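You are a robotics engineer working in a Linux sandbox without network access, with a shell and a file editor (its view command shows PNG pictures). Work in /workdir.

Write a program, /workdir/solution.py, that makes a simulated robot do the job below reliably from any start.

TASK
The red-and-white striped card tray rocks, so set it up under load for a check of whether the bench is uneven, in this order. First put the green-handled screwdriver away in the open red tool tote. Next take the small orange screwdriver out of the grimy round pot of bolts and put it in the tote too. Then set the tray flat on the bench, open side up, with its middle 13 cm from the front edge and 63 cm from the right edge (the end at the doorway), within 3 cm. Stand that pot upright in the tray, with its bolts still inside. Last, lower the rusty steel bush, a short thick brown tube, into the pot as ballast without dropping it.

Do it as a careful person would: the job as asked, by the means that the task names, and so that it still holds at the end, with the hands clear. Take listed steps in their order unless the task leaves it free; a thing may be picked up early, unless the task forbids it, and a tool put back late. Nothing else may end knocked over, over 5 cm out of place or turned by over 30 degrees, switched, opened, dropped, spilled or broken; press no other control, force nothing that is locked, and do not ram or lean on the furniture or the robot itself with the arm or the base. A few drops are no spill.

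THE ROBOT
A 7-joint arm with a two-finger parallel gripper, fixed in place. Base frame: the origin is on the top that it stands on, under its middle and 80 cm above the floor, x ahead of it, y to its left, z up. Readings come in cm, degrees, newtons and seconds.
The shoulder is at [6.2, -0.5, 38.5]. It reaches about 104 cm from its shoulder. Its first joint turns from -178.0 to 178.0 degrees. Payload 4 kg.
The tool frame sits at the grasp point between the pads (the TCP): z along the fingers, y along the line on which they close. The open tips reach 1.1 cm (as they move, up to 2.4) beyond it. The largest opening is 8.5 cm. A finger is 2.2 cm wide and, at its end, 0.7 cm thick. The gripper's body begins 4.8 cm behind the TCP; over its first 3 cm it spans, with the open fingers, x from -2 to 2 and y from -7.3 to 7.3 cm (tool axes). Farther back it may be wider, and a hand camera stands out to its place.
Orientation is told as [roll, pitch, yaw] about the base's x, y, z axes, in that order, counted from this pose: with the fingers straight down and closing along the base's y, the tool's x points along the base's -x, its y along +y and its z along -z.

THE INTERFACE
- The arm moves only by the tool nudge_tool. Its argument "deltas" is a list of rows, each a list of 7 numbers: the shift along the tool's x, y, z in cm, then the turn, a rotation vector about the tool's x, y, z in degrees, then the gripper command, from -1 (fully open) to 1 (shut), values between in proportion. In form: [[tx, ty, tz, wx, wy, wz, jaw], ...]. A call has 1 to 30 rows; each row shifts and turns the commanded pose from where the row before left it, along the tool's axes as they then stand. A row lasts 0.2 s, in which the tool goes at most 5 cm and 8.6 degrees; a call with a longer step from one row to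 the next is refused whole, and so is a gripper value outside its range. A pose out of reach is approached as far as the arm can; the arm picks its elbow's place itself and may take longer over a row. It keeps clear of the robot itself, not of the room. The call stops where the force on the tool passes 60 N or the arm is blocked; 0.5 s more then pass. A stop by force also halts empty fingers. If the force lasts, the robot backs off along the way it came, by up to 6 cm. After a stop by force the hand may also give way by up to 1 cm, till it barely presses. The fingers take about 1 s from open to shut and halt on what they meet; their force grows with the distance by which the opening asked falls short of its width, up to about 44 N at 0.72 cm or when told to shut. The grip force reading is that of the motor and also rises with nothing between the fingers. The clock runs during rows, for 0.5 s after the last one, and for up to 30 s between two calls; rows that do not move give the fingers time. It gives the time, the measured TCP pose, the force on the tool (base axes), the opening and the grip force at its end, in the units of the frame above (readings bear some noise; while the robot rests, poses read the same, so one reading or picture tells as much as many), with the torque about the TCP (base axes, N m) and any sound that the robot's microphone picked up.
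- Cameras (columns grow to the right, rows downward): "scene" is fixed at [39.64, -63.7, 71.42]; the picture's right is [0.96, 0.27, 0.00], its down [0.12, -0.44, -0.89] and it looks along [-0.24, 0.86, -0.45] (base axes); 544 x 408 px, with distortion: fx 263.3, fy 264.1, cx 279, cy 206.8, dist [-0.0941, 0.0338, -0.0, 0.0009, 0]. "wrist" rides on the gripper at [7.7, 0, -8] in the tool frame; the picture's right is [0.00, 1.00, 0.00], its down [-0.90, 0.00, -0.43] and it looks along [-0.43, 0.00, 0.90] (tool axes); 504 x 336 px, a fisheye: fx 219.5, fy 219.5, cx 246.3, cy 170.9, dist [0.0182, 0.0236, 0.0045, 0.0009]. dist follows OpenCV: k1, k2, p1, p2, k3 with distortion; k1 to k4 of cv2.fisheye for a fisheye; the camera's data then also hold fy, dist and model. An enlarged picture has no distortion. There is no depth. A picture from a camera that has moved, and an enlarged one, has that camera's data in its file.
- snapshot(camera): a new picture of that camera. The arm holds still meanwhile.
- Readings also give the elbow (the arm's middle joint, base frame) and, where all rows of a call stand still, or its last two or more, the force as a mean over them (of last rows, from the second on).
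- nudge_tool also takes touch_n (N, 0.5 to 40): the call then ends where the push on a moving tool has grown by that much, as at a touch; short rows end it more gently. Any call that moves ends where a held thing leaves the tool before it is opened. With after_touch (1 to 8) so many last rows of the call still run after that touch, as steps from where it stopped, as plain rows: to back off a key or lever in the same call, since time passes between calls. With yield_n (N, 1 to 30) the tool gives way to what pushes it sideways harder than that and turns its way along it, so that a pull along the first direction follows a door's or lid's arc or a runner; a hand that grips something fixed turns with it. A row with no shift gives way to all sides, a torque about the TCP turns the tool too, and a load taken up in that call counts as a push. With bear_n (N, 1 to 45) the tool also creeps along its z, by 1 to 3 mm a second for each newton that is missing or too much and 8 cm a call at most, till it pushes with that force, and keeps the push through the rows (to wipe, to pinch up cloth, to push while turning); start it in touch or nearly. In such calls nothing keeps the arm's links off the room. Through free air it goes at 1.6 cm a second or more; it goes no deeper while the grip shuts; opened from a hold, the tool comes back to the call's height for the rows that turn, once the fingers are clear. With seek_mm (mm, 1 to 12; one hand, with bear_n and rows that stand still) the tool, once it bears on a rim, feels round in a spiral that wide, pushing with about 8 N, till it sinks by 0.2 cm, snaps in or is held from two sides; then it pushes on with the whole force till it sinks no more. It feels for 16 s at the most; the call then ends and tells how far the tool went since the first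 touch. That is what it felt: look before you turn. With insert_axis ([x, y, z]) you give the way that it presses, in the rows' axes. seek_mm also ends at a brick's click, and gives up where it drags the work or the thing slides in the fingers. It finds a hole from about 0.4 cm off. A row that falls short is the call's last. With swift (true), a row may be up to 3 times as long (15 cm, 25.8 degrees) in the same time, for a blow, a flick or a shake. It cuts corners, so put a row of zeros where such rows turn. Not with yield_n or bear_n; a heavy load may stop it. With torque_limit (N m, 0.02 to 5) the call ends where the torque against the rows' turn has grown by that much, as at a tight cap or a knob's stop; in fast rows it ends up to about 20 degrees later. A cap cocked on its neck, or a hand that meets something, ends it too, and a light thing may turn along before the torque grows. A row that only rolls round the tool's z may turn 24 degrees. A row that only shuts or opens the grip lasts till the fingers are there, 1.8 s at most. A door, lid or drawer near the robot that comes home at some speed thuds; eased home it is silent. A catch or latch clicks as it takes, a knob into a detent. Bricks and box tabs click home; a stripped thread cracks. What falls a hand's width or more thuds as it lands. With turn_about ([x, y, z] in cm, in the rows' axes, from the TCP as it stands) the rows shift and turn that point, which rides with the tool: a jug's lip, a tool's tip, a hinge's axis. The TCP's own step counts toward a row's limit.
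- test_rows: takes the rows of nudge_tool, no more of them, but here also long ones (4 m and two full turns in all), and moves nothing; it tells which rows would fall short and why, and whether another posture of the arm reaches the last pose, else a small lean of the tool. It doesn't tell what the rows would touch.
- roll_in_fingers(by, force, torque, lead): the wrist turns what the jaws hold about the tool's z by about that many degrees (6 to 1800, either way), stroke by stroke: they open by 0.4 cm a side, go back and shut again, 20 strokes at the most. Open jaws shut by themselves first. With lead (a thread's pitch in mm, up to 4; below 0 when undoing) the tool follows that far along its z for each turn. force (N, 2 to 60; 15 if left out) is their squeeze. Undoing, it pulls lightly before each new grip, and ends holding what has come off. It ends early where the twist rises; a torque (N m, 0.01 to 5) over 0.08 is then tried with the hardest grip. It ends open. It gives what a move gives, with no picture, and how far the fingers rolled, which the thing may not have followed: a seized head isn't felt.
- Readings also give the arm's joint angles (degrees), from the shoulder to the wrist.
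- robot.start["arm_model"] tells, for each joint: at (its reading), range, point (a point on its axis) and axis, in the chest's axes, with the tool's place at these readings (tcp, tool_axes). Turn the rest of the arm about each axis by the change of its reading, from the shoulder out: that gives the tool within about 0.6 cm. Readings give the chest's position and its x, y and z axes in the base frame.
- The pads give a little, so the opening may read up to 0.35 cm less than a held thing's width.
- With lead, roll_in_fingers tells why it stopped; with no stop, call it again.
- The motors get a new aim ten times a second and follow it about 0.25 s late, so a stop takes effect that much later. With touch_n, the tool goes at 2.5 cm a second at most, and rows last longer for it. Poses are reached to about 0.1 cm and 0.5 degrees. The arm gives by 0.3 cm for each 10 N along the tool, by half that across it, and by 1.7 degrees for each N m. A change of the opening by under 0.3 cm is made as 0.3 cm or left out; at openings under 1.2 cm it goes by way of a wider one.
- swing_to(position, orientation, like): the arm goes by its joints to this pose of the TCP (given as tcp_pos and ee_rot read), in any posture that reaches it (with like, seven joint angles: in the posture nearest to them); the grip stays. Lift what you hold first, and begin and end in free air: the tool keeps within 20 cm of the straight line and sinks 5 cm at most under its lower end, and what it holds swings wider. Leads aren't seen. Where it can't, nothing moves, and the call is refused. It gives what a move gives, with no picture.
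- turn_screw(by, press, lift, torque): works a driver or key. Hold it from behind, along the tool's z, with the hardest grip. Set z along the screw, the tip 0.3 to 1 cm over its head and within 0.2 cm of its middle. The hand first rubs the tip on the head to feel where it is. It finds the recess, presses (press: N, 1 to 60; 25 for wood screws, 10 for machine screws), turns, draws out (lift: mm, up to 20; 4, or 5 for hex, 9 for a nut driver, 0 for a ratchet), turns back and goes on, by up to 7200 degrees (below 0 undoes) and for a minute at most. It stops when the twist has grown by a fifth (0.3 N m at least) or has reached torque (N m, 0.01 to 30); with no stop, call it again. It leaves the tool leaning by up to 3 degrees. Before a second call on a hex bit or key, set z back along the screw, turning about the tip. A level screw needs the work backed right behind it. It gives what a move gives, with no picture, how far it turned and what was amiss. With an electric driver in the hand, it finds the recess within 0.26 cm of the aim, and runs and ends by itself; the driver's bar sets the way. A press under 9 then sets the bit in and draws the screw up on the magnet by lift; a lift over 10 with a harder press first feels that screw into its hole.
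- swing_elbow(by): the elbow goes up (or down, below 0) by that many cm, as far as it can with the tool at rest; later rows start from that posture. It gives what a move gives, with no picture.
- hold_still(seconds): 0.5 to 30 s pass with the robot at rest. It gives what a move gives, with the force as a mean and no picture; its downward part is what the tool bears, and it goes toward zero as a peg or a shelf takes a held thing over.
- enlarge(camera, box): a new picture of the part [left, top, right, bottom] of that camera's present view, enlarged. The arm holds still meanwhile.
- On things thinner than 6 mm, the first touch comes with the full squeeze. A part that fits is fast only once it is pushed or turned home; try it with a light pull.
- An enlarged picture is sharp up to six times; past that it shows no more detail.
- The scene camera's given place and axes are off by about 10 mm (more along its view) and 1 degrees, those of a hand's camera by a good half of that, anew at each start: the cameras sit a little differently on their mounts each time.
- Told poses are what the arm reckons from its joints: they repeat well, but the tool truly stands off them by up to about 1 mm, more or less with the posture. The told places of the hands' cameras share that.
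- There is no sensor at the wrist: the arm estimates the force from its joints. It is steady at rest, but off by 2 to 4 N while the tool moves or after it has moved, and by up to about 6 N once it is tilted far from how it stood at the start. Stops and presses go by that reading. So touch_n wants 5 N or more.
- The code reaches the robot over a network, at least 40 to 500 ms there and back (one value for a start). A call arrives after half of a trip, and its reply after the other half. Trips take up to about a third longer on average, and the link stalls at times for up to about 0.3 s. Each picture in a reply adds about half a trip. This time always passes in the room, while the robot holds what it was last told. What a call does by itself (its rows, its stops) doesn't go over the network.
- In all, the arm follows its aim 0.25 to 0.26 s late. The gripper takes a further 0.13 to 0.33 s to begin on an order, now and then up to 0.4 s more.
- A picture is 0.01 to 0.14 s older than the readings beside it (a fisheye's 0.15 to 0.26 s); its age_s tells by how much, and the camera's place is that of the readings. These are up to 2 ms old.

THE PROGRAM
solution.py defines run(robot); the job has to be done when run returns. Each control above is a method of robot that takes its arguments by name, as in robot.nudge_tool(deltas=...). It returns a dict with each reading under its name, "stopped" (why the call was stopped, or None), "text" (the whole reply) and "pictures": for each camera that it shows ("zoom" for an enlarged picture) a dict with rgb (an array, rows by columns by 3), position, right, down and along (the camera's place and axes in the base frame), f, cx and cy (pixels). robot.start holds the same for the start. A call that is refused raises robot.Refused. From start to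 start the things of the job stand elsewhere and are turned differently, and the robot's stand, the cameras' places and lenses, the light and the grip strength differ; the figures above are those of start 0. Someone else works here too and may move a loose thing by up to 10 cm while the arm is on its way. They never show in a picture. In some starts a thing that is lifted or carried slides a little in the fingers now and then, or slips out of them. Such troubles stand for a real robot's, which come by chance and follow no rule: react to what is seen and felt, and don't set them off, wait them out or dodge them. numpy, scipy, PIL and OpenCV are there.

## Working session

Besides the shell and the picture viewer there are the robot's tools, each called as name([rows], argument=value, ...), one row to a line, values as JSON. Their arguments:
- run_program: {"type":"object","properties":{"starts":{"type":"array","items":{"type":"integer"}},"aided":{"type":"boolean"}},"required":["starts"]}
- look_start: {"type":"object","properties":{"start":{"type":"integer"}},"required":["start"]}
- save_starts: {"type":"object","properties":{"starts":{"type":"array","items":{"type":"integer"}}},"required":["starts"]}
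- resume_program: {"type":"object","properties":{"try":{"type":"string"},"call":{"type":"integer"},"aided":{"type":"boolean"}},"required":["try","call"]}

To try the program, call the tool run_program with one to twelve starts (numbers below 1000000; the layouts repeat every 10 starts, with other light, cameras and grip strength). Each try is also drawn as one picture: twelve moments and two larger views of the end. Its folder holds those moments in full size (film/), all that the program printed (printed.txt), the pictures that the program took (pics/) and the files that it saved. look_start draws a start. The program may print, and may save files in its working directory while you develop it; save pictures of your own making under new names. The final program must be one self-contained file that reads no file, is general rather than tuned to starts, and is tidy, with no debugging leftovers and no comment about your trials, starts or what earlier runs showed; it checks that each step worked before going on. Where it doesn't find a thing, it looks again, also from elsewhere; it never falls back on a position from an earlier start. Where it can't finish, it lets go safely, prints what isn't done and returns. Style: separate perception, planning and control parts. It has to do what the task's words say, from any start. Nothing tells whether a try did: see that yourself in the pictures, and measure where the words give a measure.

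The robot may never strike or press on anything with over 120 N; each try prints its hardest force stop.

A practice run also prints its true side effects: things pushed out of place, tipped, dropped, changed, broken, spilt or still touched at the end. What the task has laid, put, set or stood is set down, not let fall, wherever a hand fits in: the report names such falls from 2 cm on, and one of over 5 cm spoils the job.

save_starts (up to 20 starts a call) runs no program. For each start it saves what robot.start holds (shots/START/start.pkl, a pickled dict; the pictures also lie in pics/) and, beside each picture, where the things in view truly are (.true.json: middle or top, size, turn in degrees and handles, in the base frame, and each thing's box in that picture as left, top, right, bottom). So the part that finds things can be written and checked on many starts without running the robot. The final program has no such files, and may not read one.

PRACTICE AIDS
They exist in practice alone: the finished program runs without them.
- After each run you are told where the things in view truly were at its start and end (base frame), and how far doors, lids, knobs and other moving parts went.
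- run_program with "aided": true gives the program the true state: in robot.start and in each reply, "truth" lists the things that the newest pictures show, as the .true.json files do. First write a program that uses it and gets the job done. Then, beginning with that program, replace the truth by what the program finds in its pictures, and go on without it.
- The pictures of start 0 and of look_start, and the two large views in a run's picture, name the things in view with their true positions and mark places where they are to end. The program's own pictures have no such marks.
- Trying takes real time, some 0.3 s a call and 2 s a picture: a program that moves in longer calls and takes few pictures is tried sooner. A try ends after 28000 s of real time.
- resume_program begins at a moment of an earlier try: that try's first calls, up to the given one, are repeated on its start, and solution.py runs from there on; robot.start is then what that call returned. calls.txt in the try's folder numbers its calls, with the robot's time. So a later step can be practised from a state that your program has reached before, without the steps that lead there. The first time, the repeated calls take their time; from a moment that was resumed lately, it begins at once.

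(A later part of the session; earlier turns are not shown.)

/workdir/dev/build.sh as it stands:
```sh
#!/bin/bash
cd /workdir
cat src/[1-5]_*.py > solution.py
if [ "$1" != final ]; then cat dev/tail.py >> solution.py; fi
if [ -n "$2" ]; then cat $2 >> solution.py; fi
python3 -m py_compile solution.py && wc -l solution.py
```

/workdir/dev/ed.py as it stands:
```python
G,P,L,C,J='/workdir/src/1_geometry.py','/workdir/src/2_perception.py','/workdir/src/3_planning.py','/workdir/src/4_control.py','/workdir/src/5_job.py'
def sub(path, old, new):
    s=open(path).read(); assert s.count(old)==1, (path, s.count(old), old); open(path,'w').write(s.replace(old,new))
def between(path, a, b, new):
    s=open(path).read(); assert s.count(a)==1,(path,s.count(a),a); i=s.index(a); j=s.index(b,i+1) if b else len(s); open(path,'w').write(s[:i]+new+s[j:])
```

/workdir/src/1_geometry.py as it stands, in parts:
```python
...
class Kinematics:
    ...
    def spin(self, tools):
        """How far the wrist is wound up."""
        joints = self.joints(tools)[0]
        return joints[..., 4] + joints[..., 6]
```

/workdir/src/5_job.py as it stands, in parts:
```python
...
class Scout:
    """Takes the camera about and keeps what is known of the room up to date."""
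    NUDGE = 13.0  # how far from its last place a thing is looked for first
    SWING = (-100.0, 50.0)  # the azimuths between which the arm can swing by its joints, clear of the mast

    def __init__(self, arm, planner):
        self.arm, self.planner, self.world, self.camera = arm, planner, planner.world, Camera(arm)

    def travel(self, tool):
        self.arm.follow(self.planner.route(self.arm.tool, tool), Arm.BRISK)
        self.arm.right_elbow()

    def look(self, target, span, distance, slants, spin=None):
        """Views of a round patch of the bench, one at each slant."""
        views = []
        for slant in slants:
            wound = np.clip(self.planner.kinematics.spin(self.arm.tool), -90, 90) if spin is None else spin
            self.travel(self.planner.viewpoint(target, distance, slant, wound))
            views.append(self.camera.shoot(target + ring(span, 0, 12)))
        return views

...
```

run_program(starts=[1000,1001,1002,1003,1004,1005,1006,1007,1008,1009])

```text
start 1000: the program ran to its end; ended at 513 s after 305 calls; force stops 0; side effects: none; picture: runs/026_start1000/film.png
truly, at the start (base frame, cm): green screwdriver middle [15.9, 23.0, 2.5], turned 135.0 degrees; open red tool tote middle [64.5, 65.7, 9.0], turned 53.0 degrees; small orange screwdriver middle [45.4, 38.2, 3.1], turned 60.0 degrees; striped card tray middle [23.0, 15.9, 1.1], turned 135.0 degrees; bench front strip top [32.5, 33.9, 0.0], turned 45.0 degrees; grimy bolt pot middle [45.3, 38.2, 3.3], turned 45.0 degrees; striped card tray top [23.0, 15.9, 0.2], turned 135.0 degrees; rusty steel bush middle [20.6, 32.7, 3.3], turned 156.0 degrees
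truly, at the end (base frame, cm): green screwdriver middle [63.9, 64.4, 1.5], turned 113.0 degrees; open red tool tote middle [64.5, 65.7, 9.0], turned 53.0 degrees; small orange screwdriver middle [57.5, 59.3, 0.9], turned 73.0 degrees; striped card tray middle [32.1, 33.7, 1.0], turned 135.0 degrees; bench front strip top [32.5, 33.9, 0.0], turned 45.0 degrees; grimy bolt pot middle [32.1, 33.3, 3.7], turned 45.0 degrees; striped card tray top [32.1, 33.7, 0.2], turned 135.0 degrees; rusty steel bush middle [30.4, 31.6, 5.6], turned 157.0 degrees; dark bolt middle [30.9, 34.5, 1.6], turned 42.0 degrees; dark bolt middle [31.0, 32.2, 1.5], turned 49.0 degrees; dark bolt middle [32.6, 31.2, 1.6], turned 45.0 degrees; thread tape spool middle [31.5, 59.0, 1.3], turned 55.0 degrees; black knurled idle screw middle [30.0, 66.3, 11.2], turned -57.0 degrees; black-lidded gas reducer middle [23.7, 70.7, 5.8], turned -57.0 degrees; teal solenoid coil middle [39.4, 67.0, 2.5], turned 10.0 degrees; floral cloth middle [0.3, 45.3, 0.4], its own corners [[-1.2, 17.6, 0.1], [26.9, 48.1, 0.1], [2.6, 72.3, 0.1], [-26.3, 41.2, 0.1]], 84% lying open
The job is done.

start 1001: the program ran to its end; ended at 516 s after 262 calls; force stops 0; side effects: none; picture: runs/026_start1001/film.png
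truly, at the start (base frame, cm): green screwdriver middle [42.4, 9.4, 2.5], turned 90.0 degrees; open red tool tote middle [88.0, 1.0, 9.0], turned 0.0 degrees; small orange screwdriver middle [59.1, -5.0, 3.1], turned 15.0 degrees; striped card tray middle [42.4, -0.6, 1.1], turned 90.0 degrees; bench front strip top [47.0, 1.0, 0.0], turned 0.0 degrees; grimy bolt pot middle [59.0, -5.0, 3.3], turned 0.0 degrees; striped card tray top [42.4, -0.6, 0.2], turned 90.0 degrees; rusty steel bush middle [61.0, 5.5, 3.3], turned 165.0 degrees
truly, at the end (base frame, cm): green screwdriver middle [85.8, 1.2, 1.5], turned 62.0 degrees; open red tool tote middle [88.0, 1.0, 9.0], turned 0.0 degrees; small orange screwdriver middle [78.1, 1.4, 0.9], turned 13.0 degrees; striped card tray middle [47.0, 1.3, 1.0], turned 90.0 degrees; bench front strip top [47.0, 1.0, 0.0], turned 0.0 degrees; grimy bolt pot middle [46.8, 1.5, 3.7], turned 2.0 degrees; striped card tray top [47.0, 1.3, 0.2], turned 90.0 degrees; rusty steel bush middle [44.3, 1.6, 5.5], turned 164.0 degrees; dark bolt middle [45.8, -0.3, 1.7], turned 2.0 degrees; dark bolt middle [47.1, 3.2, 1.7], turned -1.0 degrees; dark bolt middle [45.4, 1.5, 1.5], turned 6.0 degrees; thread tape spool middle [64.0, 19.5, 1.3], turned 10.0 degrees; teal solenoid coil middle [75.2, 19.5, 2.5], turned -35.0 degrees; black-lidded gas reducer middle [66.7, 33.3, 5.8], turned -102.0 degrees; floral cloth middle [32.2, 31.8, 0.4], its own corners [[11.6, 13.4, 0.1], [53.0, 14.9, 0.1], [53.0, 49.3, 0.1], [10.6, 47.7, 0.1]], 84% lying open
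The job is done.

start 1002: the program ran to its end; ended at 506 s after 309 calls; force stops 0; side effects: none; picture: runs/026_start1002/film.png
truly, at the start (base frame, cm): green screwdriver middle [14.3, 25.7, 2.5], turned 135.0 degrees; open red tool tote middle [61.5, 62.9, 9.0], turned 45.0 degrees; small orange screwdriver middle [45.4, 38.2, 3.1], turned 60.0 degrees; striped card tray middle [21.4, 18.6, 1.1], turned 135.0 degrees; bench front strip top [32.5, 33.9, 0.0], turned 45.0 degrees; grimy bolt pot middle [45.3, 38.2, 3.3], turned 45.0 degrees; striped card tray top [21.4, 18.6, 0.2], turned 135.0 degrees; rusty steel bush middle [31.7, 47.5, 3.3], turned -135.0 degrees; black knurled idle screw middle [30.0, 66.3, 11.2], turned -57.0 degrees
truly, at the end (base frame, cm): green screwdriver middle [60.3, 62.0, 1.5], turned 108.0 degrees; open red tool tote middle [61.5, 62.9, 9.0], turned 45.0 degrees; striped card tray middle [32.1, 33.6, 1.0], turned 135.0 degrees; bench front strip top [32.5, 33.9, 0.0], turned 45.0 degrees; grimy bolt pot middle [32.1, 33.3, 3.7], turned 45.0 degrees; striped card tray top [32.1, 33.6, 0.2], turned 135.0 degrees; rusty steel bush middle [30.2, 31.5, 5.6], turned -135.0 degrees; dark bolt middle [30.9, 34.5, 1.7], turned 43.0 degrees; dark bolt middle [31.0, 32.2, 1.5], turned 49.0 degrees; dark bolt middle [32.6, 31.2, 1.6], turned 45.0 degrees; thread tape spool middle [31.5, 59.0, 1.3], turned 55.0 degrees; black-lidded gas reducer middle [23.7, 70.7, 5.8], turned -57.0 degrees; teal solenoid coil middle [39.4, 67.0, 2.5], turned 10.0 degrees; floral cloth middle [0.3, 45.3, 0.4], its own corners [[-1.2, 17.6, 0.1], [26.9, 48.1, 0.1], [2.6, 72.3, 0.1], [-26.3, 41.2, 0.1]], 84% lying open
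truly, parts that move: probe rod slides from -85 (shut) to 0 (open) mm: -0 at the start, -0 to -0 on the way, -0 at the end
Setback: the card tray has been moved
The job is done.

start 1003: the program ran to its end; ended at 565 s after 310 calls; force stops 0; side effects: none; picture: runs/026_start1003/film.png
truly, at the start (base frame, cm): green screwdriver middle [29.9, 5.8, 2.5], turned 90.0 degrees; open red tool tote middle [88.0, 1.0, 9.0], turned 0.0 degrees; small orange screwdriver middle [59.1, -5.0, 3.1], turned 15.0 degrees; striped card tray middle [29.9, -4.2, 1.1], turned 90.0 degrees; bench front strip top [47.0, 1.0, 0.0], turned 0.0 degrees; grimy bolt pot middle [59.0, -5.0, 3.3], turned 0.0 degrees; striped card tray top [29.9, -4.2, 0.2], turned 90.0 degrees; rusty steel bush middle [43.6, -3.7, 3.3], turned 136.0 degrees
truly, at the end (base frame, cm): green screwdriver middle [86.2, 0.8, 1.5], turned 61.0 degrees; open red tool tote middle [88.0, 1.0, 9.0], turned 0.0 degrees; striped card tray middle [47.2, 1.2, 1.0], turned 90.0 degrees; bench front strip top [47.0, 1.0, 0.0], turned 0.0 degrees; grimy bolt pot middle [47.4, 1.3, 3.7], turned 0.0 degrees; striped card tray top [47.2, 1.2, 0.2], turned 90.0 degrees; rusty steel bush middle [44.8, 1.6, 5.5], turned 136.0 degrees; dark bolt middle [46.4, -0.5, 1.6], turned 0.0 degrees; dark bolt middle [46.0, 1.3, 1.5], turned 4.0 degrees; dark bolt middle [47.7, 3.0, 1.7], turned -3.0 degrees; thread tape spool middle [64.0, 19.5, 1.3], turned 10.0 degrees; teal solenoid coil middle [75.2, 19.5, 2.5], turned -35.0 degrees; black-lidded gas reducer middle [66.7, 33.3, 5.8], turned -102.0 degrees
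The job is done.

start 1004: the program ran to its end; ended at 515 s after 312 calls; force stops 0; side effects: none; picture: runs/026_start1004/film.png
truly, at the start (base frame, cm): green screwdriver middle [14.8, 31.9, 2.5], turned 135.0 degrees; open red tool tote middle [61.5, 62.9, 9.0], turned 45.0 degrees; small orange screwdriver middle [45.3, 38.2, 3.1], turned 60.0 degrees; striped card tray middle [21.8, 24.8, 1.1], turned 135.0 degrees; bench front strip top [32.5, 33.9, 0.0], turned 45.0 degrees; grimy bolt pot middle [45.3, 38.2, 3.3], turned 45.0 degrees; striped card tray top [21.8, 24.8, 0.2], turned 135.0 degrees; rusty steel bush middle [31.9, 33.7, 3.3], turned 164.0 degrees
truly, at the end (base frame, cm): green screwdriver middle [60.5, 61.8, 1.5], turned 106.0 degrees; open red tool tote middle [61.5, 62.9, 9.0], turned 45.0 degrees; striped card tray middle [32.4, 33.3, 1.0], turned 134.0 degrees; bench front strip top [32.5, 33.9, 0.0], turned 45.0 degrees; grimy bolt pot middle [32.4, 32.9, 3.7], turned 46.0 degrees; striped card tray top [32.4, 33.3, 0.2], turned 134.0 degrees; rusty steel bush middle [30.7, 31.2, 5.6], turned 163.0 degrees; dark bolt middle [31.2, 34.1, 1.6], turned 43.0 degrees; dark bolt middle [31.2, 31.8, 1.5], turned 50.0 degrees; dark bolt middle [32.9, 30.8, 1.6], turned 46.0 degrees; thread tape spool middle [31.5, 59.0, 1.3], turned 55.0 degrees; black knurled idle screw middle [30.0, 66.3, 11.2], turned -57.0 degrees; teal solenoid coil middle [39.3, 67.0, 2.5], turned 10.0 degrees; black-lidded gas reducer middle [23.7, 70.7, 5.8], turned -57.0 degrees; floral cloth middle [0.3, 45.3, 0.4], its own corners [[-1.3, 17.6, 0.1], [26.9, 48.1, 0.1], [2.6, 72.3, 0.1], [-26.3, 41.2, 0.1]], 84% lying open
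The job is done.

start 1005: the program ran to its end; ended at 527 s after 303 calls; force stops 0; side effects: none; picture: runs/026_start1005/film.png
truly, at the start (base frame, cm): green screwdriver middle [33.2, 7.9, 2.5], turned 90.0 degrees; open red tool tote middle [93.2, -1.0, 9.0], turned 172.0 degrees; small orange screwdriver middle [59.1, -5.0, 3.1], turned 15.0 degrees; striped card tray middle [33.2, -2.1, 1.1], turned 90.0 degrees; bench front strip top [47.0, 1.0, 0.0], turned 0.0 degrees; grimy bolt pot middle [59.0, -5.0, 3.3], turned 0.0 degrees; striped card tray top [33.2, -2.1, 0.2], turned 90.0 degrees; rusty steel bush middle [44.6, 8.8, 3.3], turned 115.0 degrees
truly, at the end (base frame, cm): green screwdriver middle [91.4, -0.9, 1.5], turned 55.0 degrees; open red tool tote middle [93.2, -1.0, 9.0], turned 172.0 degrees; small orange screwdriver middle [85.5, 2.3, 0.9], turned 12.0 degrees; striped card tray middle [46.9, 1.1, 1.0], turned 90.0 degrees; bench front strip top [47.0, 1.0, 0.0], turned 0.0 degrees; grimy bolt pot middle [46.7, 1.0, 3.7], turned 1.0 degrees; striped card tray top [46.9, 1.1, 0.2], turned 90.0 degrees; rusty steel bush middle [44.3, 1.1, 5.6], turned 113.0 degrees; dark bolt middle [45.6, -0.8, 1.6], turned 1.0 degrees; dark bolt middle [45.1, 1.0, 1.5], turned 5.0 degrees; dark bolt middle [46.7, 2.7, 1.5], turned -2.0 degrees; thread tape spool middle [64.0, 19.5, 1.3], turned 10.0 degrees; teal solenoid coil middle [75.2, 19.5, 2.5], turned -35.0 degrees; black-lidded gas reducer middle [66.7, 33.3, 5.8], turned -102.0 degrees
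The job is done.

start 1006: the program ran to its end; ended at 433 s after 259 calls; force stops 0; side effects: none; picture: runs/026_start1006/film.png
truly, at the start (base frame, cm): green screwdriver middle [42.1, 5.5, 2.5], turned 90.0 degrees; open red tool tote middle [88.0, 1.0, 9.0], turned 0.0 degrees; small orange screwdriver middle [59.1, -5.0, 3.1], turned 15.0 degrees; striped card tray middle [42.1, -4.5, 1.1], turned 90.0 degrees; bench front strip top [47.0, 1.0, 0.0], turned 0.0 degrees; grimy bolt pot middle [59.0, -5.0, 3.3], turned 0.0 degrees; striped card tray top [42.1, -4.5, 0.2], turned 90.0 degrees; rusty steel bush middle [62.1, 7.9, 3.3], turned 150.0 degrees
truly, at the end (base frame, cm): green screwdriver middle [86.1, 1.0, 1.5], turned 65.0 degrees; open red tool tote middle [88.0, 1.0, 9.0], turned 0.0 degrees; small orange screwdriver middle [78.2, 1.8, 0.9], turned 16.0 degrees; striped card tray middle [47.3, 1.1, 1.0], turned 91.0 degrees; bench front strip top [47.0, 1.0, 0.0], turned 0.0 degrees; grimy bolt pot middle [47.5, 1.1, 3.7], turned -1.0 degrees; striped card tray top [47.3, 1.1, 0.2], turned 91.0 degrees; rusty steel bush middle [44.9, 1.4, 5.5], turned 150.0 degrees; dark bolt middle [47.7, 2.8, 1.6], turned -5.0 degrees; dark bolt middle [46.1, 1.2, 1.5], turned 3.0 degrees; dark bolt middle [46.4, -0.7, 1.6], turned -1.0 degrees; thread tape spool middle [64.0, 19.5, 1.3], turned 10.0 degrees; black knurled idle screw middle [68.0, 25.7, 11.2], turned -102.0 degrees; teal solenoid coil middle [75.2, 19.5, 2.5], turned -35.0 degrees; black-lidded gas reducer middle [66.7, 33.3, 5.8], turned -102.0 degrees; floral cloth middle [32.2, 31.8, 0.4], its own corners [[11.6, 13.4, 0.1], [53.0, 14.9, 0.1], [53.0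, 49.3, 0.1], [10.6, 47.7, 0.1]], 84% lying open
The job is done.

start 1007: the program ran to its end; ended at 603 s after 310 calls; force stops 0; side effects: none; picture: runs/026_start1007/film.png
truly, at the start (base frame, cm): green screwdriver middle [16.2, 23.8, 2.5], turned 135.0 degrees; open red tool tote middle [61.5, 62.9, 9.0], turned 45.0 degrees; small orange screwdriver middle [45.4, 38.2, 3.1], turned 60.0 degrees; striped card tray middle [23.3, 16.8, 1.1], turned 135.0 degrees; bench front strip top [32.5, 33.9, 0.0], turned 45.0 degrees; grimy bolt pot middle [45.3, 38.2, 3.3], turned 45.0 degrees; striped card tray top [23.3, 16.8, 0.2], turned 135.0 degrees; rusty steel bush middle [32.0, 34.9, 3.3], turned 87.0 degrees
truly, at the end (base frame, cm): green screwdriver middle [60.6, 61.9, 1.5], turned 108.0 degrees; open red tool tote middle [61.5, 62.9, 9.0], turned 45.0 degrees; small orange screwdriver middle [54.2, 57.5, 0.9], turned 63.0 degrees; striped card tray middle [31.8, 33.7, 1.0], turned 135.0 degrees; bench front strip top [32.5, 33.9, 0.0], turned 45.0 degrees; grimy bolt pot middle [31.9, 33.3, 3.7], turned 45.0 degrees; striped card tray top [31.8, 33.7, 0.2], turned 135.0 degrees; rusty steel bush middle [30.1, 31.7, 5.6], turned 88.0 degrees; dark bolt middle [30.7, 34.6, 1.6], turned 42.0 degrees; dark bolt middle [30.7, 32.2, 1.5], turned 49.0 degrees; dark bolt middle [32.4, 31.3, 1.6], turned 45.0 degrees; thread tape spool middle [31.5, 59.0, 1.3], turned 55.0 degrees; black knurled idle screw middle [30.0, 66.3, 11.2], turned -57.0 degrees; black-lidded gas reducer middle [23.7, 70.7, 5.8], turned -57.0 degrees; teal solenoid coil middle [39.4, 67.0, 2.5], turned 10.0 degrees; floral cloth middle [0.3,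 45.3, 0.4], its own corners [[-1.2, 17.6, 0.1], [26.9, 48.1, 0.1], [2.6, 72.3, 0.1], [-26.3, 41.2, 0.1]], 84% lying open
The job is done.

start 1008: the program ran to its end; ended at 569 s after 300 calls; force stops 0; side effects: none; picture: runs/026_start1008/film.png
truly, at the start (base frame, cm): green screwdriver middle [30.5, 8.9, 2.5], turned 90.0 degrees; open red tool tote middle [83.0, 1.0, 9.0], turned 0.0 degrees; small orange screwdriver middle [54.1, -5.0, 3.1], turned 15.0 degrees; striped card tray middle [30.5, -1.1, 1.1], turned 90.0 degrees; bench front strip top [42.0, 1.0, 0.0], turned 0.0 degrees; grimy bolt pot middle [54.0, -5.0, 3.3], turned 0.0 degrees; striped card tray top [30.5, -1.1, 0.2], turned 90.0 degrees; rusty steel bush middle [48.5, 3.7, 3.3], turned 3.0 degrees
truly, at the end (base frame, cm): green screwdriver middle [81.2, 1.1, 1.5], turned 63.0 degrees; open red tool tote middle [83.0, 1.0, 9.0], turned 0.0 degrees; small orange screwdriver middle [75.0, 1.6, 0.9], turned 12.0 degrees; striped card tray middle [42.5, 1.1, 1.0], turned 90.0 degrees; bench front strip top [42.0, 1.0, 0.0], turned 0.0 degrees; grimy bolt pot middle [42.5, 1.4, 3.7], turned 2.0 degrees; striped card tray top [42.5, 1.1, 0.2], turned 90.0 degrees; rusty steel bush middle [39.9, 1.5, 5.5], turned 4.0 degrees; dark bolt middle [41.5, -0.4, 1.7], turned 2.0 degrees; dark bolt middle [42.6, 3.1, 1.7], turned -1.0 degrees; dark bolt middle [41.0, 1.4, 1.5], turned 6.0 degrees; thread tape spool middle [59.0, 19.5, 1.3], turned 10.0 degrees; teal solenoid coil middle [70.2, 19.5, 2.5], turned -35.0 degrees; black-lidded gas reducer middle [61.7, 33.3, 5.8], turned -102.0 degrees
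The job is done.

start 1009: the program ran to its end; ended at 443 s after 259 calls; force stops 0; side effects: none; picture: runs/026_start1009/film.png
truly, at the start (base frame, cm): green screwdriver middle [40.6, 5.9, 2.5], turned 90.0 degrees; open red tool tote middle [94.7, -0.3, 9.0], turned 173.0 degrees; small orange screwdriver middle [59.1, -5.0, 3.1], turned 15.0 degrees; striped card tray middle [40.6, -4.1, 1.1], turned 90.0 degrees; bench front strip top [47.0, 1.0, 0.0], turned 0.0 degrees; grimy bolt pot middle [59.0, -5.0, 3.3], turned 0.0 degrees; striped card tray top [40.6, -4.1, 0.2], turned 90.0 degrees; rusty steel bush middle [56.1, 8.6, 3.3], turned -52.0 degrees
truly, at the end (base frame, cm): green screwdriver middle [92.7, -0.1, 1.5], turned 56.0 degrees; open red tool tote middle [94.7, -0.3, 9.0], turned 173.0 degrees; small orange screwdriver middle [87.2, 3.7, 0.9], turned 12.0 degrees; striped card tray middle [47.0, 1.3, 1.0], turned 90.0 degrees; bench front strip top [47.0, 1.0, 0.0], turned 0.0 degrees; grimy bolt pot middle [47.0, 1.4, 3.7], turned 1.0 degrees; striped card tray top [47.0, 1.3, 0.2], turned 90.0 degrees; rusty steel bush middle [44.4, 1.6, 5.5], turned -51.0 degrees; dark bolt middle [46.1, -0.4, 1.6], turned 1.0 degrees; dark bolt middle [45.7, 1.4, 1.5], turned 5.0 degrees; dark bolt middle [47.3, 3.1, 1.6], turned -2.0 degrees; thread tape spool middle [64.0, 19.5, 1.3], turned 10.0 degrees; black-lidded gas reducer middle [66.7, 33.3, 5.8], turned -102.0 degrees; floral cloth middle [32.2, 31.8, 0.4], its own corners [[11.6, 13.4, 0.1], [53.0, 14.9, 0.1], [53.0, 49.3, 0.1], [10.6, 47.7, 0.1]], 84% lying open
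The job is done.
```

```bash
cd /workdir; python3 dev/elbow.py 026; grep -h -E "TEXT|SETBACK|REFUSED|SEARCH" runs/026*/log.txt | cut -c1-200; grep -n -B8 -A25 "has been moved" runs/026_start1002/log.txt | cut -c1-200; for s in 1002 1003 1004; do grep "find_screwdriver orange" runs/026_start$s/log.txt | tail -1 | cut -c1-160; done
```

```text
circle [-1.42606072 10.85397507 10.05258266]
026_start1000 
026_start1001 
026_start1002 #27 LOCATE (green screwdriver) 1.6(4, 21, 75); #30 TAKE_HOLD (green screwdriver 1.6(4, 21, 75); #180 LOCATE (steel bush) 2.0(6, 20, 76); #183 TAKE_HOLD (card tray, Grasp( 2.0(6, 20, 76); #223 LOCATE (steel bush) 1.5(5, 21, 75); #226 TAKE_HOLD (pot of bolts, Gra 1.5(5, 21, 75)
026_start1003 
026_start1004 #185 LOCATE (card tray) 1.1(3, 21, 75); #186 LOCATE (card tray) 1.1(3, 21, 75); #189 LOCATE (pot of bolts) 1.8(5, 21, 75)
026_start1005 
026_start1006 
026_start1007 #27 LOCATE (green screwdriver) 1.1(4, 21, 75); #30 TAKE_HOLD (green screwdriver 1.1(4, 21, 75); #305 LOCATE (card tray) 1.8(8, 19, 76); #308 LOCATE (card tray) 1.8(8, 19, 76)
026_start1008 
026_start1009 
!! SETBACK in take_hold: the card tray has been moved
143-TAKE_HOLD (card tray, Grasp([23.49 24.24  3.17] z[ 0.  0. -1.] x[ 0.71 -0.71  0.  ] c1.2))
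144-   #155 nudge 30  t286.9 p[25.21, 27.28, 13.84] r[-5.6, -0.5, 173.2] F[0.5, 1.4, 0.5] w8.53/0.1 q [33, 28, 133, -56, 22, -3]  
145-   #156 nudge 8  t289.1 p[23.48, 24.31, 12.03] r[-0.2, 0.0, 135.2] F[-0.3, 1.1, -1.1] w8.53/0.2 q [38, 38, 135, -61, 26, -37]  
146-   #157 swing 0  t290.6 p[23.5, 24.33, 12.06] r[-0.2, 0.0, 135.2] F[2.1, 1.0, 0.1] w8.53/0.1 q [35, 24, 135, -47, 18, -51]  
147-   #158 nudge 2  t292.5 p[23.49, 24.33, 12.05] r[-0.2, 0.0, 135.2] F[1.8, 1.0, 0.2] w2.41/0.0 q [35, 24, 135, -47, 18, -51]  
148-   #159 nudge 9 10 t294.9 p[23.47, 24.13, 7.65] r[-0.1, 0.1, 134.8] F[-1.3, 1.3, 1.0] w2.41/0.1 q [42, 8, 135, -57, 6, -43]  
149- find_again card tray v[24] [ 24.58  22.88   0.   133.68   0.     0.  ] e0.84 c0.58 s0.80 0.3s
150- glance (card tray) -> 5.20 0.3s
151:!! SETBACK in take_hold: the card tray has been moved
152-RECOVER ()
153-   #162 nudge 9 15 t298.6 p[23.5, 24.35, 11.97] r[-0.2, -0.1, 135.3] F[-0.7, 1.1, -0.8] w2.41/0.1 q [35, 24, 135, -48, 18, -50]  
154-   #163 nudge 2  t301.0 p[23.54, 24.36, 11.95] r[-0.2, -0.1, 135.3] F[-0.6, 1.1, -1.9] w8.53/0.1 q [35, 24, 135, -48, 18, -50]  
155-LOCATE (card tray)
156-   #164 nudge 6  t302.8 p[23.98, 29.99, 18.12] r[19.1, 4.9, 154.9] F[2.3, 1.2, -1.0] w8.53/0.0 q [42, 39, 106, -19, 60, -67]  
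157-   #165 swing 0  t304.9 p[24.11, 30.0, 18.05] r[18.9, 4.9, 154.8] F[-0.9, 1.7, 0.5] w8.53/0.1 q [37, 3, 105, 4, 57, -92]  
158-   #168 nudge 6  t307.9 p[20.74, 27.34, 18.54] r[-0.2, 11.5, 130.0] F[0.8, -0.4, -1.1] w8.53/0.1 q [26, 14, 125, 7, 35, -125]  
159- find_tray card tray v[25, 26] [ 24.49  22.8    0.   133.84   0.     0.  ] e0.83 c0.62 s1.00 0.6s
160- find_pot pot of bolts v[25, 26] None 0.0s
161-LOCATE (pot of bolts)
162-   #171 nudge 8  t312.1 p[37.4, 38.1, 17.8] r[-13.7, 14.2, 145.5] F[0.9, 0.8, -1.7] w8.53/0.1 q [36, 15, 111, 16, 22, -106]  
163-   #174 nudge 12  t316.3 p[44.11, 41.69, 19.13] r[11.2, -4.9, -168.5] F[0.2, 0.9, -0.3] w8.53/0.1 q [55, -12, 62, 16, 76, -47]  
164- find_pot pot of bolts v[27, 28] [45.2  38.21  0.14  0.    0.    0.  ] e0.88 c1.00 s1.00 0.6s
165- find_standing_bush steel bush v[27, 28] None 0.0s
166- find_lying_bush steel bush v[27, 28] None 0.0s
167- find_bush_in_pot steel bush v[27, 28] None 2.1s
168-LOCATE (steel bush)
169-   #177 nudge 6  t321.9 p[31.24, 49.19, 22.8] r[4.9, -6.9, -148.9] F[0.0, 0.1, 0.0] w8.53/0.0 q [50, -19, 66, 15, 75, -41]  
170-   #180 nudge 8  t325.3 p[23.36, 41.9, 20.08] r[-2.6, 25.2, -150.9] F[1.4, 1.0, -0.3] w8.53/0.2 q [28, 15, 124, 45, 14, -91]  
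171- find_standing_bush steel bush v[29, 30] [31.64 47.53  3.42  0.    0.    0.  ] e0.92 c0.96 s1.00 0.3s
172-SET_TRAY ()
173- tray_goal ([32.38 33.98  0.  ]) -> ([ 32.38  33.98   0.   135.06   0.     0.  ], ()) 0.1s
174- transfer (card tray) -> (Grasp([26.6  28.29  3.17] z[ 0.  0. -1.] x[ 0.69 -0.72  0.  ] c1.2), F([32.38 33.98  0.  ] z[0. 0. 1.])) 0.2s
175-TAKE_HOLD (card tray, Grasp([26.6  28.29  3.17] z[ 0.  0. -1.] x[ 0.69 -0.72  0.  ] c1.2))
176-   #183 nudge 16  t330.8 p[26.49, 28.28, 12.2] r[0.0, 0.0, 133.5] F[-1.0, 0.7, -0.7] w8.53/0.0 q [36, -1, 125, 1, 20, -102]  
 find_screwdriver orange screwdriver v[16, 17] [ 51.33  58.83   1.14 -23.06 104.78   0.  ] e0.63 c0.80 s1.00 0.6s
 find_screwdriver orange screwdriver v[17, 18] [ 77.56   3.84   1.31 -68.53 106.68   0.  ] e0.49 c0.83 s1.00 0.5s
 find_screwdriver orange screwdriver v[16, 17] [ 51.8   58.12   1.77 -22.68 107.02   0.  ] e0.48 c0.90 s1.00 0.5s
```

```bash
cd /workdir; grep -E "#(2[0-9]|30) " runs/026_start1007/log.txt | cut -c1-170; echo;  grep -E "#(17[0-9]|18[0-9]) |^[A-Z]" runs/026_start1004/log.txt | grep -B4 -A4 "#18[5-9]" | cut -c1-170; echo; grep -E "#(22[0-6]) " runs/026_start1002/log.txt | cut -c1-170
```

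```text
   #21 nudge 10  t47.1 p[23.18, 45.07, 34.02] r[3.4, 25.4, 151.4] F[-0.2, -0.4, -0.1] w8.53/0.0 q [36, 22, 76, 11, 80, -108]  
   #24 nudge 8  t60.7 p[15.01, 29.19, 19.5] r[18.2, 4.2, 164.2] F[0.8, 0.8, 0.9] w8.53/0.1 q [32, 11, 113, -2, 54, -89]  
   #27 nudge 8  t65.0 p[13.84, 28.86, 19.44] r[6.9, 14.3, 132.6] F[-0.1, -1.3, -0.4] w8.53/0.1 q [29, 21, 119, -3, 48, -123]  
   #30 nudge 25  t76.3 p[25.7, 16.93, 10.74] r[14.8, -35.6, 127.1] F[-0.7, -0.8, -1.8] w8.53/0.1 q [49, -2, 121, -32, 45, -30]  

   #180 nudge 18 15 t329.0 p[35.79, 46.06, 15.19] r[-0.4, -0.1, 180.0] F[-0.2, -0.4, 0.5] w5.07/0.1 q [48, 14, 84, -14, 49, -46]  
   #181 nudge 2  t330.5 p[35.76, 46.07, 15.16] r[-0.4, -0.1, 180.0] F[-0.1, -0.4, 0.4] w8.48/0.0 q [48, 14, 84, -14, 49, -46]  
LOCATE (card tray)
   #182 nudge 8  t332.8 p[20.74, 29.13, 18.92] r[13.3, -2.4, -177.7] F[1.4, 0.2, -0.3] w8.48/0.0 q [31, 17, 115, -6, 48, -56]  
   #185 nudge 12  t337.0 p[17.97, 29.49, 18.36] r[0.1, 12.9, 130.1] F[-0.3, 0.1, -1.5] w8.48/0.0 q [30, 31, 122, -7, 38, -116]  
   #186 swing 0  t338.2 p[17.96, 29.5, 18.34] r[0.2, 12.9, 130.2] F[-0.5, 0.7, -0.4] w8.48/0.1 q [29, 22, 122, 0, 38, -124]  
LOCATE (pot of bolts)
   #189 nudge 8  t342.3 p[37.61, 37.9, 17.78] r[-13.7, 14.2, 145.4] F[-1.5, -2.2, -1.6] w8.48/0.1 q [36, 20, 111, 8, 21, -98]  
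LOCATE (steel bush)
SET_TRAY ()
TAKE_HOLD (card tray, Grasp([23.95 30.21  3.17] z[ 0.  0. -1.] x[ 0.71 -0.71  0.  ] c1.2))
CARRY (F([32.56 33.59  0.  ] z[0. 0. 1.]))

   #220 swing 0  t383.1 p[31.28, 49.14, 22.72] r[4.8, -7.3, -149.2] F[0.5, 0.9, 1.1] w8.53/0.0 q [49, -9, 66, 7, 74, -36]  
   #223 nudge 8  t386.5 p[23.27, 41.93, 20.07] r[-2.6, 25.1, -150.9] F[2.1, -0.2, -0.3] w8.53/0.0 q [29, 21, 124, 35, 12, -81]  
   #226 nudge 24  t393.7 p[50.24, 38.14, 15.18] r[-0.2, -0.3, 89.8] F[-0.8, 0.1, 0.0] w8.53/0.0 q [52, 20, 76, -19, 55, -118]  
```

```bash
cd /workdir; python3 - <<'E'
exec(open('/workdir/dev/ed.py').read())
sub(J,'''            wound = np.clip(self.planner.kinematics.spin(self.arm.tool), -90, 90) if spin is None else spin
''','''            wound = np.clip(self.planner.kinematics.spin(self.arm.tool), *self.SPINS) if spin is None else spin
''')
sub(J,'''clear of the mast
''','''clear of the mast
    SPINS = (-30.0, 90.0)  # how far the wrist may stay wound up for a look; below that, it leans towards the mast
''')
E
awk 'length>120 {print FILENAME": "FNR": "$0}' src/*.py; dev/build.sh; for i in 0 1 2 3 4 5 6 7 8 9; do python3 dev/fake.py $i | tail -3 | cut -c1-120; done
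```

```text
1979 solution.py
0 bush [-2.5  0.1  4.9] ok  calls 175 pics 47 11s {'bend': (-16.83, 114), 'comfort': (-5.48, 3), 'bench': (0.09, 37), 'h
1 bush [-2.5  0.1  4.9] ok  calls 150 pics 36 8s {'bend': (-12.1, 89), 'comfort': (-0.16, 71), 'bench': (0.07, 33), 'han
2 bush [-2.5  0.1  4.8] ok  calls 161 pics 38 11s {'bend': (-14.62, 98), 'comfort': (-0.3, 78), 'bench': (0.22, 78), 'ha
3 bush [-2.5  0.1  4.9] ok  calls 180 pics 47 10s {'bend': (-15.51, 118), 'comfort': (-3.21, 3), 'bench': (0.07, 37), 'h
4 bush [-2.5  0.1  4.9] ok  calls 175 pics 47 12s {'bend': (-4.69, 114), 'comfort': (-0.3, 71), 'bench': (0.22, 71), 'ha
5 bush [-2.5  0.1  4.9] ok  calls 176 pics 47 11s {'bend': (-9.35, 113), 'comfort': (-1.58, 3), 'bench': (0.08, 33), 'ha
6 bush [-2.5  0.1  4.8] ok  calls 156 pics 42 9s {'bend': (-12.08, 91), 'comfort': (-0.17, 71), 'bench': (0.07, 33), 'ha
7 bush [-2.5  0.1  4.8] ok  calls 175 pics 47 13s {'bend': (-15.11, 113), 'comfort': (-4.71, 3), 'bench': (0.22, 71), 'h
8 bush [-2.5  0.1  4.8] ok  calls 177 pics 45 12s {'bend': (-14.47, 114), 'comfort': (-4.38, 3), 'bench': (0.21, 74), 'h
9 bush [-2.5  0.1  4.8] ok  calls 150 pics 38 10s {'bend': (-15.1, 87), 'comfort': (-0.46, 67), 'bench': (0.07, 33), 'ha
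```

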